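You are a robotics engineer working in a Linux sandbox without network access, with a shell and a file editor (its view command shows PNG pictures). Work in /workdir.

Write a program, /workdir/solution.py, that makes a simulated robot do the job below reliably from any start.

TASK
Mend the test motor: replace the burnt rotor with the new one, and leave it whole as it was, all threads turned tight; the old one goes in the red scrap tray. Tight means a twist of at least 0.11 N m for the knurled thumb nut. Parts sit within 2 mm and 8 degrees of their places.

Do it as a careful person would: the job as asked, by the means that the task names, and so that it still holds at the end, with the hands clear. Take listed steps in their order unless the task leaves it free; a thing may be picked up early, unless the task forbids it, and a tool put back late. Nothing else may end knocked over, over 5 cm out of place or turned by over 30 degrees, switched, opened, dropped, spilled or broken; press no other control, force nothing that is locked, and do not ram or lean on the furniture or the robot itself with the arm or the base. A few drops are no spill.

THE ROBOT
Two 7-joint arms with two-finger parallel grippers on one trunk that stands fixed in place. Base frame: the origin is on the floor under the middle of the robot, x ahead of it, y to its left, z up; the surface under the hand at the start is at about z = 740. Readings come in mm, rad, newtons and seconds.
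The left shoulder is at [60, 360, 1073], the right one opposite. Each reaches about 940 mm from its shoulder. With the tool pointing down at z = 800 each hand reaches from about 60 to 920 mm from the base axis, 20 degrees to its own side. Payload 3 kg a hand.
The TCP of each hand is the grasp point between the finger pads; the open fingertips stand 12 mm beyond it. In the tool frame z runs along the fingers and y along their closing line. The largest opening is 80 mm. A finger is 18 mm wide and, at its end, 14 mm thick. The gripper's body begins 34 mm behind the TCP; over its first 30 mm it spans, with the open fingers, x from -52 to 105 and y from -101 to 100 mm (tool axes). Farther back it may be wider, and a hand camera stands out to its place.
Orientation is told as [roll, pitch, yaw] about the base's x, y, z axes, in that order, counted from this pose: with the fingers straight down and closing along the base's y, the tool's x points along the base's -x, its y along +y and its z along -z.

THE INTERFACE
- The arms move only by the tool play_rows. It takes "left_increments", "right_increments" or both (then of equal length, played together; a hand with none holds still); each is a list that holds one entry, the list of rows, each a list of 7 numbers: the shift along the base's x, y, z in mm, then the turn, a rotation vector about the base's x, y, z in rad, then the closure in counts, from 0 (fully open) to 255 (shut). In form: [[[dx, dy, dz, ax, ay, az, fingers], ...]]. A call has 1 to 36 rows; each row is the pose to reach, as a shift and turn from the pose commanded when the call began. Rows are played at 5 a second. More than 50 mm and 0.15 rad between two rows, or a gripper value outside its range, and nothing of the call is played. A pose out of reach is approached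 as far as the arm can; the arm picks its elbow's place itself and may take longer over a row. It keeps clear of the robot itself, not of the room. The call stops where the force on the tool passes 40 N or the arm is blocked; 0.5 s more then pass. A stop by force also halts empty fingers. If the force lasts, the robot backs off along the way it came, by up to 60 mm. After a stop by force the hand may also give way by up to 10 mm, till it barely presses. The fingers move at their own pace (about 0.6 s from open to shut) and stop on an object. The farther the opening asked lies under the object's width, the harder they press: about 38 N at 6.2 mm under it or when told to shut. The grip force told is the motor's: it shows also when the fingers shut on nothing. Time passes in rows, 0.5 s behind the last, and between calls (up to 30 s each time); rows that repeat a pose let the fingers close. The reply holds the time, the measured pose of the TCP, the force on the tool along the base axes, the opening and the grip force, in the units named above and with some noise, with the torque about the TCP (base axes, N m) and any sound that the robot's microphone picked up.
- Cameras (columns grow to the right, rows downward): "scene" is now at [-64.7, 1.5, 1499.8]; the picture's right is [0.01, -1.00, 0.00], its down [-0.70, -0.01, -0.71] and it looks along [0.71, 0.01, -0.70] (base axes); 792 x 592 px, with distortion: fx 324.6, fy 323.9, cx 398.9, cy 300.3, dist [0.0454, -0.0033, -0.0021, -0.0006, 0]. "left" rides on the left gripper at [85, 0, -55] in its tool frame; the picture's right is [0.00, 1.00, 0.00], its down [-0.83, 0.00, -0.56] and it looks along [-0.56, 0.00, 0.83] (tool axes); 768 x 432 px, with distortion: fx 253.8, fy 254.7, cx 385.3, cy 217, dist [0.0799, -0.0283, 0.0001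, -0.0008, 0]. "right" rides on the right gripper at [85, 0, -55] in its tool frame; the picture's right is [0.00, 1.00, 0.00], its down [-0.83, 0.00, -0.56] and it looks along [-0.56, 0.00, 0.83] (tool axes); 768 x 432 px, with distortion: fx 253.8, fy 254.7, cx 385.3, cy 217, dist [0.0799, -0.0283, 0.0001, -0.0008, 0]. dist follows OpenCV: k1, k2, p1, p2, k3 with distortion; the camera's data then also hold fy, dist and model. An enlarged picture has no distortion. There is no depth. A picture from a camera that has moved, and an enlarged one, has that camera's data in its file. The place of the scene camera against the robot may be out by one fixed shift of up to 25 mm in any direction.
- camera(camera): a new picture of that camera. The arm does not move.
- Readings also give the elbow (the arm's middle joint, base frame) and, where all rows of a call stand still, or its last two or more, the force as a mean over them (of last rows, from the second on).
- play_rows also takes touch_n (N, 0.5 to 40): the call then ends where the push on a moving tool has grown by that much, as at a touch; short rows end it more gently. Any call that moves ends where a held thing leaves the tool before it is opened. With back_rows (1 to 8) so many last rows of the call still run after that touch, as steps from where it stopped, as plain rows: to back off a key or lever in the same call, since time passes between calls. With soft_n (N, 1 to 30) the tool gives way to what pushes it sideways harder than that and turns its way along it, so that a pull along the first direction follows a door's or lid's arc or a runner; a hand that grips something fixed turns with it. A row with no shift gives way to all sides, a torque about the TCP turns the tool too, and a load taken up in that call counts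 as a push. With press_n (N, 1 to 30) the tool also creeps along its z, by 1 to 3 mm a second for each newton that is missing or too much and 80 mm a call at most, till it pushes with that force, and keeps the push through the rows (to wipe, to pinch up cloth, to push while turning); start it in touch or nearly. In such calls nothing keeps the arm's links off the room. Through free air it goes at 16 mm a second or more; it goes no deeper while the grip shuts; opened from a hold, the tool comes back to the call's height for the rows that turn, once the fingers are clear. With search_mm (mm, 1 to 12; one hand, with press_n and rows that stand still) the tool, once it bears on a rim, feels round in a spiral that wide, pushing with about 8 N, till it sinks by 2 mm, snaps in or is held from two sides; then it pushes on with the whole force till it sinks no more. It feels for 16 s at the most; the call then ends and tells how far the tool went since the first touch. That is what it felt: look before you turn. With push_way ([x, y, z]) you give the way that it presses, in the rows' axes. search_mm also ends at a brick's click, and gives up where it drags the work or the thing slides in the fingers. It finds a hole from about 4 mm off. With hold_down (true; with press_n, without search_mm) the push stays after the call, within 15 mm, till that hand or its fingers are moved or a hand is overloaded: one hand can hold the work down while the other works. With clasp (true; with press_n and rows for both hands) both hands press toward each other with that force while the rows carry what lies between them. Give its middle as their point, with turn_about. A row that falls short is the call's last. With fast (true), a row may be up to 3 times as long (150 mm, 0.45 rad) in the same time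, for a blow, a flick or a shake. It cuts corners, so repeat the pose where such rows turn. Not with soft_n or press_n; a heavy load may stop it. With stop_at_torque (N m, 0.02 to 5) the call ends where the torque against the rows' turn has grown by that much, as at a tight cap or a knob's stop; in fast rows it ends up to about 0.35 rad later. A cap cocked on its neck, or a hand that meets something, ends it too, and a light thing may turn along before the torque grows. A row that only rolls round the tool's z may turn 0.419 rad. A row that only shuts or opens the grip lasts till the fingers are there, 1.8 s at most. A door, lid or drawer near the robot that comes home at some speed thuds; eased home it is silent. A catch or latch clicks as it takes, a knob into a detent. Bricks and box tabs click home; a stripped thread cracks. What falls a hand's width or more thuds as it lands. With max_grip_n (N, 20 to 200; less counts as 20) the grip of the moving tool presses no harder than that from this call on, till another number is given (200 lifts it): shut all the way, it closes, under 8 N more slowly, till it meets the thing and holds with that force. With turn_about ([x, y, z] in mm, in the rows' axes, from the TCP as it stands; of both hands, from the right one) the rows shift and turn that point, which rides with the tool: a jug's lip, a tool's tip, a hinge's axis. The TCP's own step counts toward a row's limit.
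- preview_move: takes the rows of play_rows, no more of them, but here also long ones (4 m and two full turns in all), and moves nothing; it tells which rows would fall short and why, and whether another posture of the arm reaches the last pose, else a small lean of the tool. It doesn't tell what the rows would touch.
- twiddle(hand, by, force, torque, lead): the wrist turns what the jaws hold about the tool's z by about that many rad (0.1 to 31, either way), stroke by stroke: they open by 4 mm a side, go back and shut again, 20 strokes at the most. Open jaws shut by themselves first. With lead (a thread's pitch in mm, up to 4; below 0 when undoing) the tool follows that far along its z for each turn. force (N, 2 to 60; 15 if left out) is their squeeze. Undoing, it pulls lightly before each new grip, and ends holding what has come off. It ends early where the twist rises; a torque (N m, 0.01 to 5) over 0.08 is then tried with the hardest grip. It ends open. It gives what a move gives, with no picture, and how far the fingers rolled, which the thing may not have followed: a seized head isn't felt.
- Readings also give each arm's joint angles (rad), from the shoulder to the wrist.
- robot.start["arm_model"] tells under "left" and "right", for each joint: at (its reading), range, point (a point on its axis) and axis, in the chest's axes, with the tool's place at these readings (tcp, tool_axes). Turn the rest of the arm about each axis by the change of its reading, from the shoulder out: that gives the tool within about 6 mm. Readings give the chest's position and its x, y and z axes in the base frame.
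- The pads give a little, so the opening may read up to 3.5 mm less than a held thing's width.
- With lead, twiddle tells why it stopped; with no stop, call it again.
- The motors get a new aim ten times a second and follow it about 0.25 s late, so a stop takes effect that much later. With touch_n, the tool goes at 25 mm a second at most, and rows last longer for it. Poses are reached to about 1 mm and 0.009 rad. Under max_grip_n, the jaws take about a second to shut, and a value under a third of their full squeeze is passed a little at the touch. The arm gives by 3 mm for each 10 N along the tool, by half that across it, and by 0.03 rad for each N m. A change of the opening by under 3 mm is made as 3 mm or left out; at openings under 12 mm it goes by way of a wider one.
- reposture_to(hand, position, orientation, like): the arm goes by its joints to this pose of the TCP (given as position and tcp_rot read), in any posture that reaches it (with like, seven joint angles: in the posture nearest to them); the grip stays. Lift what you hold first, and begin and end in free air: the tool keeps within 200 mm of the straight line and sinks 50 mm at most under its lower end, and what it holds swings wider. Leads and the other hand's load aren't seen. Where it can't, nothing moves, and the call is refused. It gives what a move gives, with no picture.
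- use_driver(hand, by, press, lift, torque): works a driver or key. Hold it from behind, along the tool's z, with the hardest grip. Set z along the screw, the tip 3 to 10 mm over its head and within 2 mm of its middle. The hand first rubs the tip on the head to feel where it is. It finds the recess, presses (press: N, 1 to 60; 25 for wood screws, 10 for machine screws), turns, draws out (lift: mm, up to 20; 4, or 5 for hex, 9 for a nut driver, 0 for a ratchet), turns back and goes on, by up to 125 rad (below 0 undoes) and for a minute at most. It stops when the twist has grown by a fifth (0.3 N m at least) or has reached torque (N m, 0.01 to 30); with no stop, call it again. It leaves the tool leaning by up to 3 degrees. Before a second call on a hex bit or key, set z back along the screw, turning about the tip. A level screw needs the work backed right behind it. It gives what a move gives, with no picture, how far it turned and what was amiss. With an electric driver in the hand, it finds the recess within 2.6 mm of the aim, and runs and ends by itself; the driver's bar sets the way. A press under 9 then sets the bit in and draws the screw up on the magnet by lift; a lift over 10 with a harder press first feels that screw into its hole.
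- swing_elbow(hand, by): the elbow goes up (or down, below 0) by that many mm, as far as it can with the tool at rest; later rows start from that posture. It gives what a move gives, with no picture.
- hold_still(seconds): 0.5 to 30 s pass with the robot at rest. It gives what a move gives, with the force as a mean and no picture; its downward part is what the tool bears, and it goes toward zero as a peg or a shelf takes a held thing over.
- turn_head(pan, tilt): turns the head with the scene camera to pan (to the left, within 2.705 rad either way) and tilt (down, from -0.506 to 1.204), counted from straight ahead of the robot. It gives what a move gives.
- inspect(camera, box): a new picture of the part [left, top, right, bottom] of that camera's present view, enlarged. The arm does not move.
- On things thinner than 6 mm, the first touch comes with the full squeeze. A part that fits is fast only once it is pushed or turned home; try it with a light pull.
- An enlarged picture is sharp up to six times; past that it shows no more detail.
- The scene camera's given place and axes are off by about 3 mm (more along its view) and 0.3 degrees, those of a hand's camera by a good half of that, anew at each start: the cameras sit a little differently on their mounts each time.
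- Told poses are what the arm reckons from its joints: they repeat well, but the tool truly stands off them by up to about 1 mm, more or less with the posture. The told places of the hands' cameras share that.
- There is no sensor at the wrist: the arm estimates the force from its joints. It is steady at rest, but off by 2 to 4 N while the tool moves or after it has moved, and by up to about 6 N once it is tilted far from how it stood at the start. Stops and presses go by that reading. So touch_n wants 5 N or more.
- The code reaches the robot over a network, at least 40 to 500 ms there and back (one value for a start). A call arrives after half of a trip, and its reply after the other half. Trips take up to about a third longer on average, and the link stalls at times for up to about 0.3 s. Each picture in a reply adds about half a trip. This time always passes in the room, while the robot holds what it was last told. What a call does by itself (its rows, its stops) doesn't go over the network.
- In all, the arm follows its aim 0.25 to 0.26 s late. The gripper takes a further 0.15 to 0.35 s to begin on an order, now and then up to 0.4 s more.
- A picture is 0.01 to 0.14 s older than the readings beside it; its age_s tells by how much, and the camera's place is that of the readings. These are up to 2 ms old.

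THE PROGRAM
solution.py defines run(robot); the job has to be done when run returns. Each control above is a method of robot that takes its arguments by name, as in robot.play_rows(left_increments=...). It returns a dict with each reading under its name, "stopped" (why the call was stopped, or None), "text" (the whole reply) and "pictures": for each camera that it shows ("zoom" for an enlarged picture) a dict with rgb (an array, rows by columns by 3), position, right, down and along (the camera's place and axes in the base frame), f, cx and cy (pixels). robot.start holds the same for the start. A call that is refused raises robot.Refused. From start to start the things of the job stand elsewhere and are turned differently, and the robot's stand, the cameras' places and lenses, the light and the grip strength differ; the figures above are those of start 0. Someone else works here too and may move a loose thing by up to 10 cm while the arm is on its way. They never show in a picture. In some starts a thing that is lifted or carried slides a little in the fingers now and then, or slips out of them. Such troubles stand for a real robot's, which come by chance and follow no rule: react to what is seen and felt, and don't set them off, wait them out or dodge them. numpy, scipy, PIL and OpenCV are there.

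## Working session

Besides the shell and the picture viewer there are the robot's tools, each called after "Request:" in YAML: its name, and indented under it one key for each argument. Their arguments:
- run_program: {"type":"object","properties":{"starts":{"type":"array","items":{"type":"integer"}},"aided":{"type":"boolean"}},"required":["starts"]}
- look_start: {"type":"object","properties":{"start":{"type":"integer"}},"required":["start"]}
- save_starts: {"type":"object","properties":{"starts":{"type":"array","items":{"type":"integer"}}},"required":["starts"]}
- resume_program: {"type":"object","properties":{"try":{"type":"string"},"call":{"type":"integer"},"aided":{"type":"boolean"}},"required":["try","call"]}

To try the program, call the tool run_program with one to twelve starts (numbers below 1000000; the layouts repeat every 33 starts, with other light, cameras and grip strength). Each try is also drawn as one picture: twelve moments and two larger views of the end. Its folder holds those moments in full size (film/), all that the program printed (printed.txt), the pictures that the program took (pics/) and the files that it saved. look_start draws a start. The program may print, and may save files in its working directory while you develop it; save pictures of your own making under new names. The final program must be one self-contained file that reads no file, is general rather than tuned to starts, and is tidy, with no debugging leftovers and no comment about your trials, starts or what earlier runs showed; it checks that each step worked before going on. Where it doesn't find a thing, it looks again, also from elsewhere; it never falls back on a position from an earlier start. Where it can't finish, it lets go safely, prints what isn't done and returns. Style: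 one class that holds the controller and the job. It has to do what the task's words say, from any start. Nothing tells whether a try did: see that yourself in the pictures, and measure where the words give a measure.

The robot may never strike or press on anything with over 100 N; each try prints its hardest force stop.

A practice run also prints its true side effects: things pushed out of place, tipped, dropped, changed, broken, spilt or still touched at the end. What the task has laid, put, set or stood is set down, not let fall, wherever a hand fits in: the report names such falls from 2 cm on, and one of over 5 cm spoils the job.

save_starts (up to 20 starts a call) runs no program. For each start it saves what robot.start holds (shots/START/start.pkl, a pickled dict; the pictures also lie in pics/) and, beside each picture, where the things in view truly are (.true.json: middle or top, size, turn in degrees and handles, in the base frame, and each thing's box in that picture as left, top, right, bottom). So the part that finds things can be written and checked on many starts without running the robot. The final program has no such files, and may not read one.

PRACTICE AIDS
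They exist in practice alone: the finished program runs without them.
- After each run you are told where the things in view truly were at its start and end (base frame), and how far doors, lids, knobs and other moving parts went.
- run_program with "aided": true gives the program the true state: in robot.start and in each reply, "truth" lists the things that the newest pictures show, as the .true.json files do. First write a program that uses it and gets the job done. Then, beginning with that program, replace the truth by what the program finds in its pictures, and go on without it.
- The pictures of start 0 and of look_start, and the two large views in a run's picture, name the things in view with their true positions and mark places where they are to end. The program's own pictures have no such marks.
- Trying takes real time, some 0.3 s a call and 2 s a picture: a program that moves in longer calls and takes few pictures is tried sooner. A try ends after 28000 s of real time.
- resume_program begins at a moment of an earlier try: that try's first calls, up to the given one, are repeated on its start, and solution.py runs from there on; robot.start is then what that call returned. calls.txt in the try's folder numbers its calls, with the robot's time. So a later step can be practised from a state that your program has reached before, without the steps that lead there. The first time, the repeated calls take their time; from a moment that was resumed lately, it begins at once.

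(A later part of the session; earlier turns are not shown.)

```bash
cd /workdir/dev; cat src/*.py > ../solution.py; md5sum ../solution.py ../runs/041_start200/solution.py ../runs/044_start235/solution.py; python3 -c "import ast;ast.parse(open('/workdir/solution.py').read())"; tail -3 ../solution.py; cd ../runs; F=$(ls 04[124]_*/printed.txt); echo tries $(echo $F | wc -w) mended $(grep -l "is mended" $F | wc -l) with-slip $(grep -l slipped $F | wc -l) slips $(cat $F | grep -c slipped); cat $F | grep Trouble | sed -E 's/the (left nut|right nut|bridge|burnt rotor|new rotor)/X/' | sort | uniq -c; grep -l "not where" $F | wc -l
```

```text
a68e2109fc92df0d1680de6cca3002af  ../solution.py
a68e2109fc92df0d1680de6cca3002af  ../runs/041_start200/solution.py
a68e2109fc92df0d1680de6cca3002af  ../runs/044_start235/solution.py

def run(robot):
    MotorRepair(robot).mend()
tries 36 mended 35 with-slip 13 slips 17
      1 Trouble: X could not be gripped
      1 Trouble: X has not gone home
     17 Trouble: X has slipped from the fingers
      9 Trouble: X is not where it was
      7 Trouble: X lies where no hand can take it
      1 Trouble: X sits askew in the fingers
8
```

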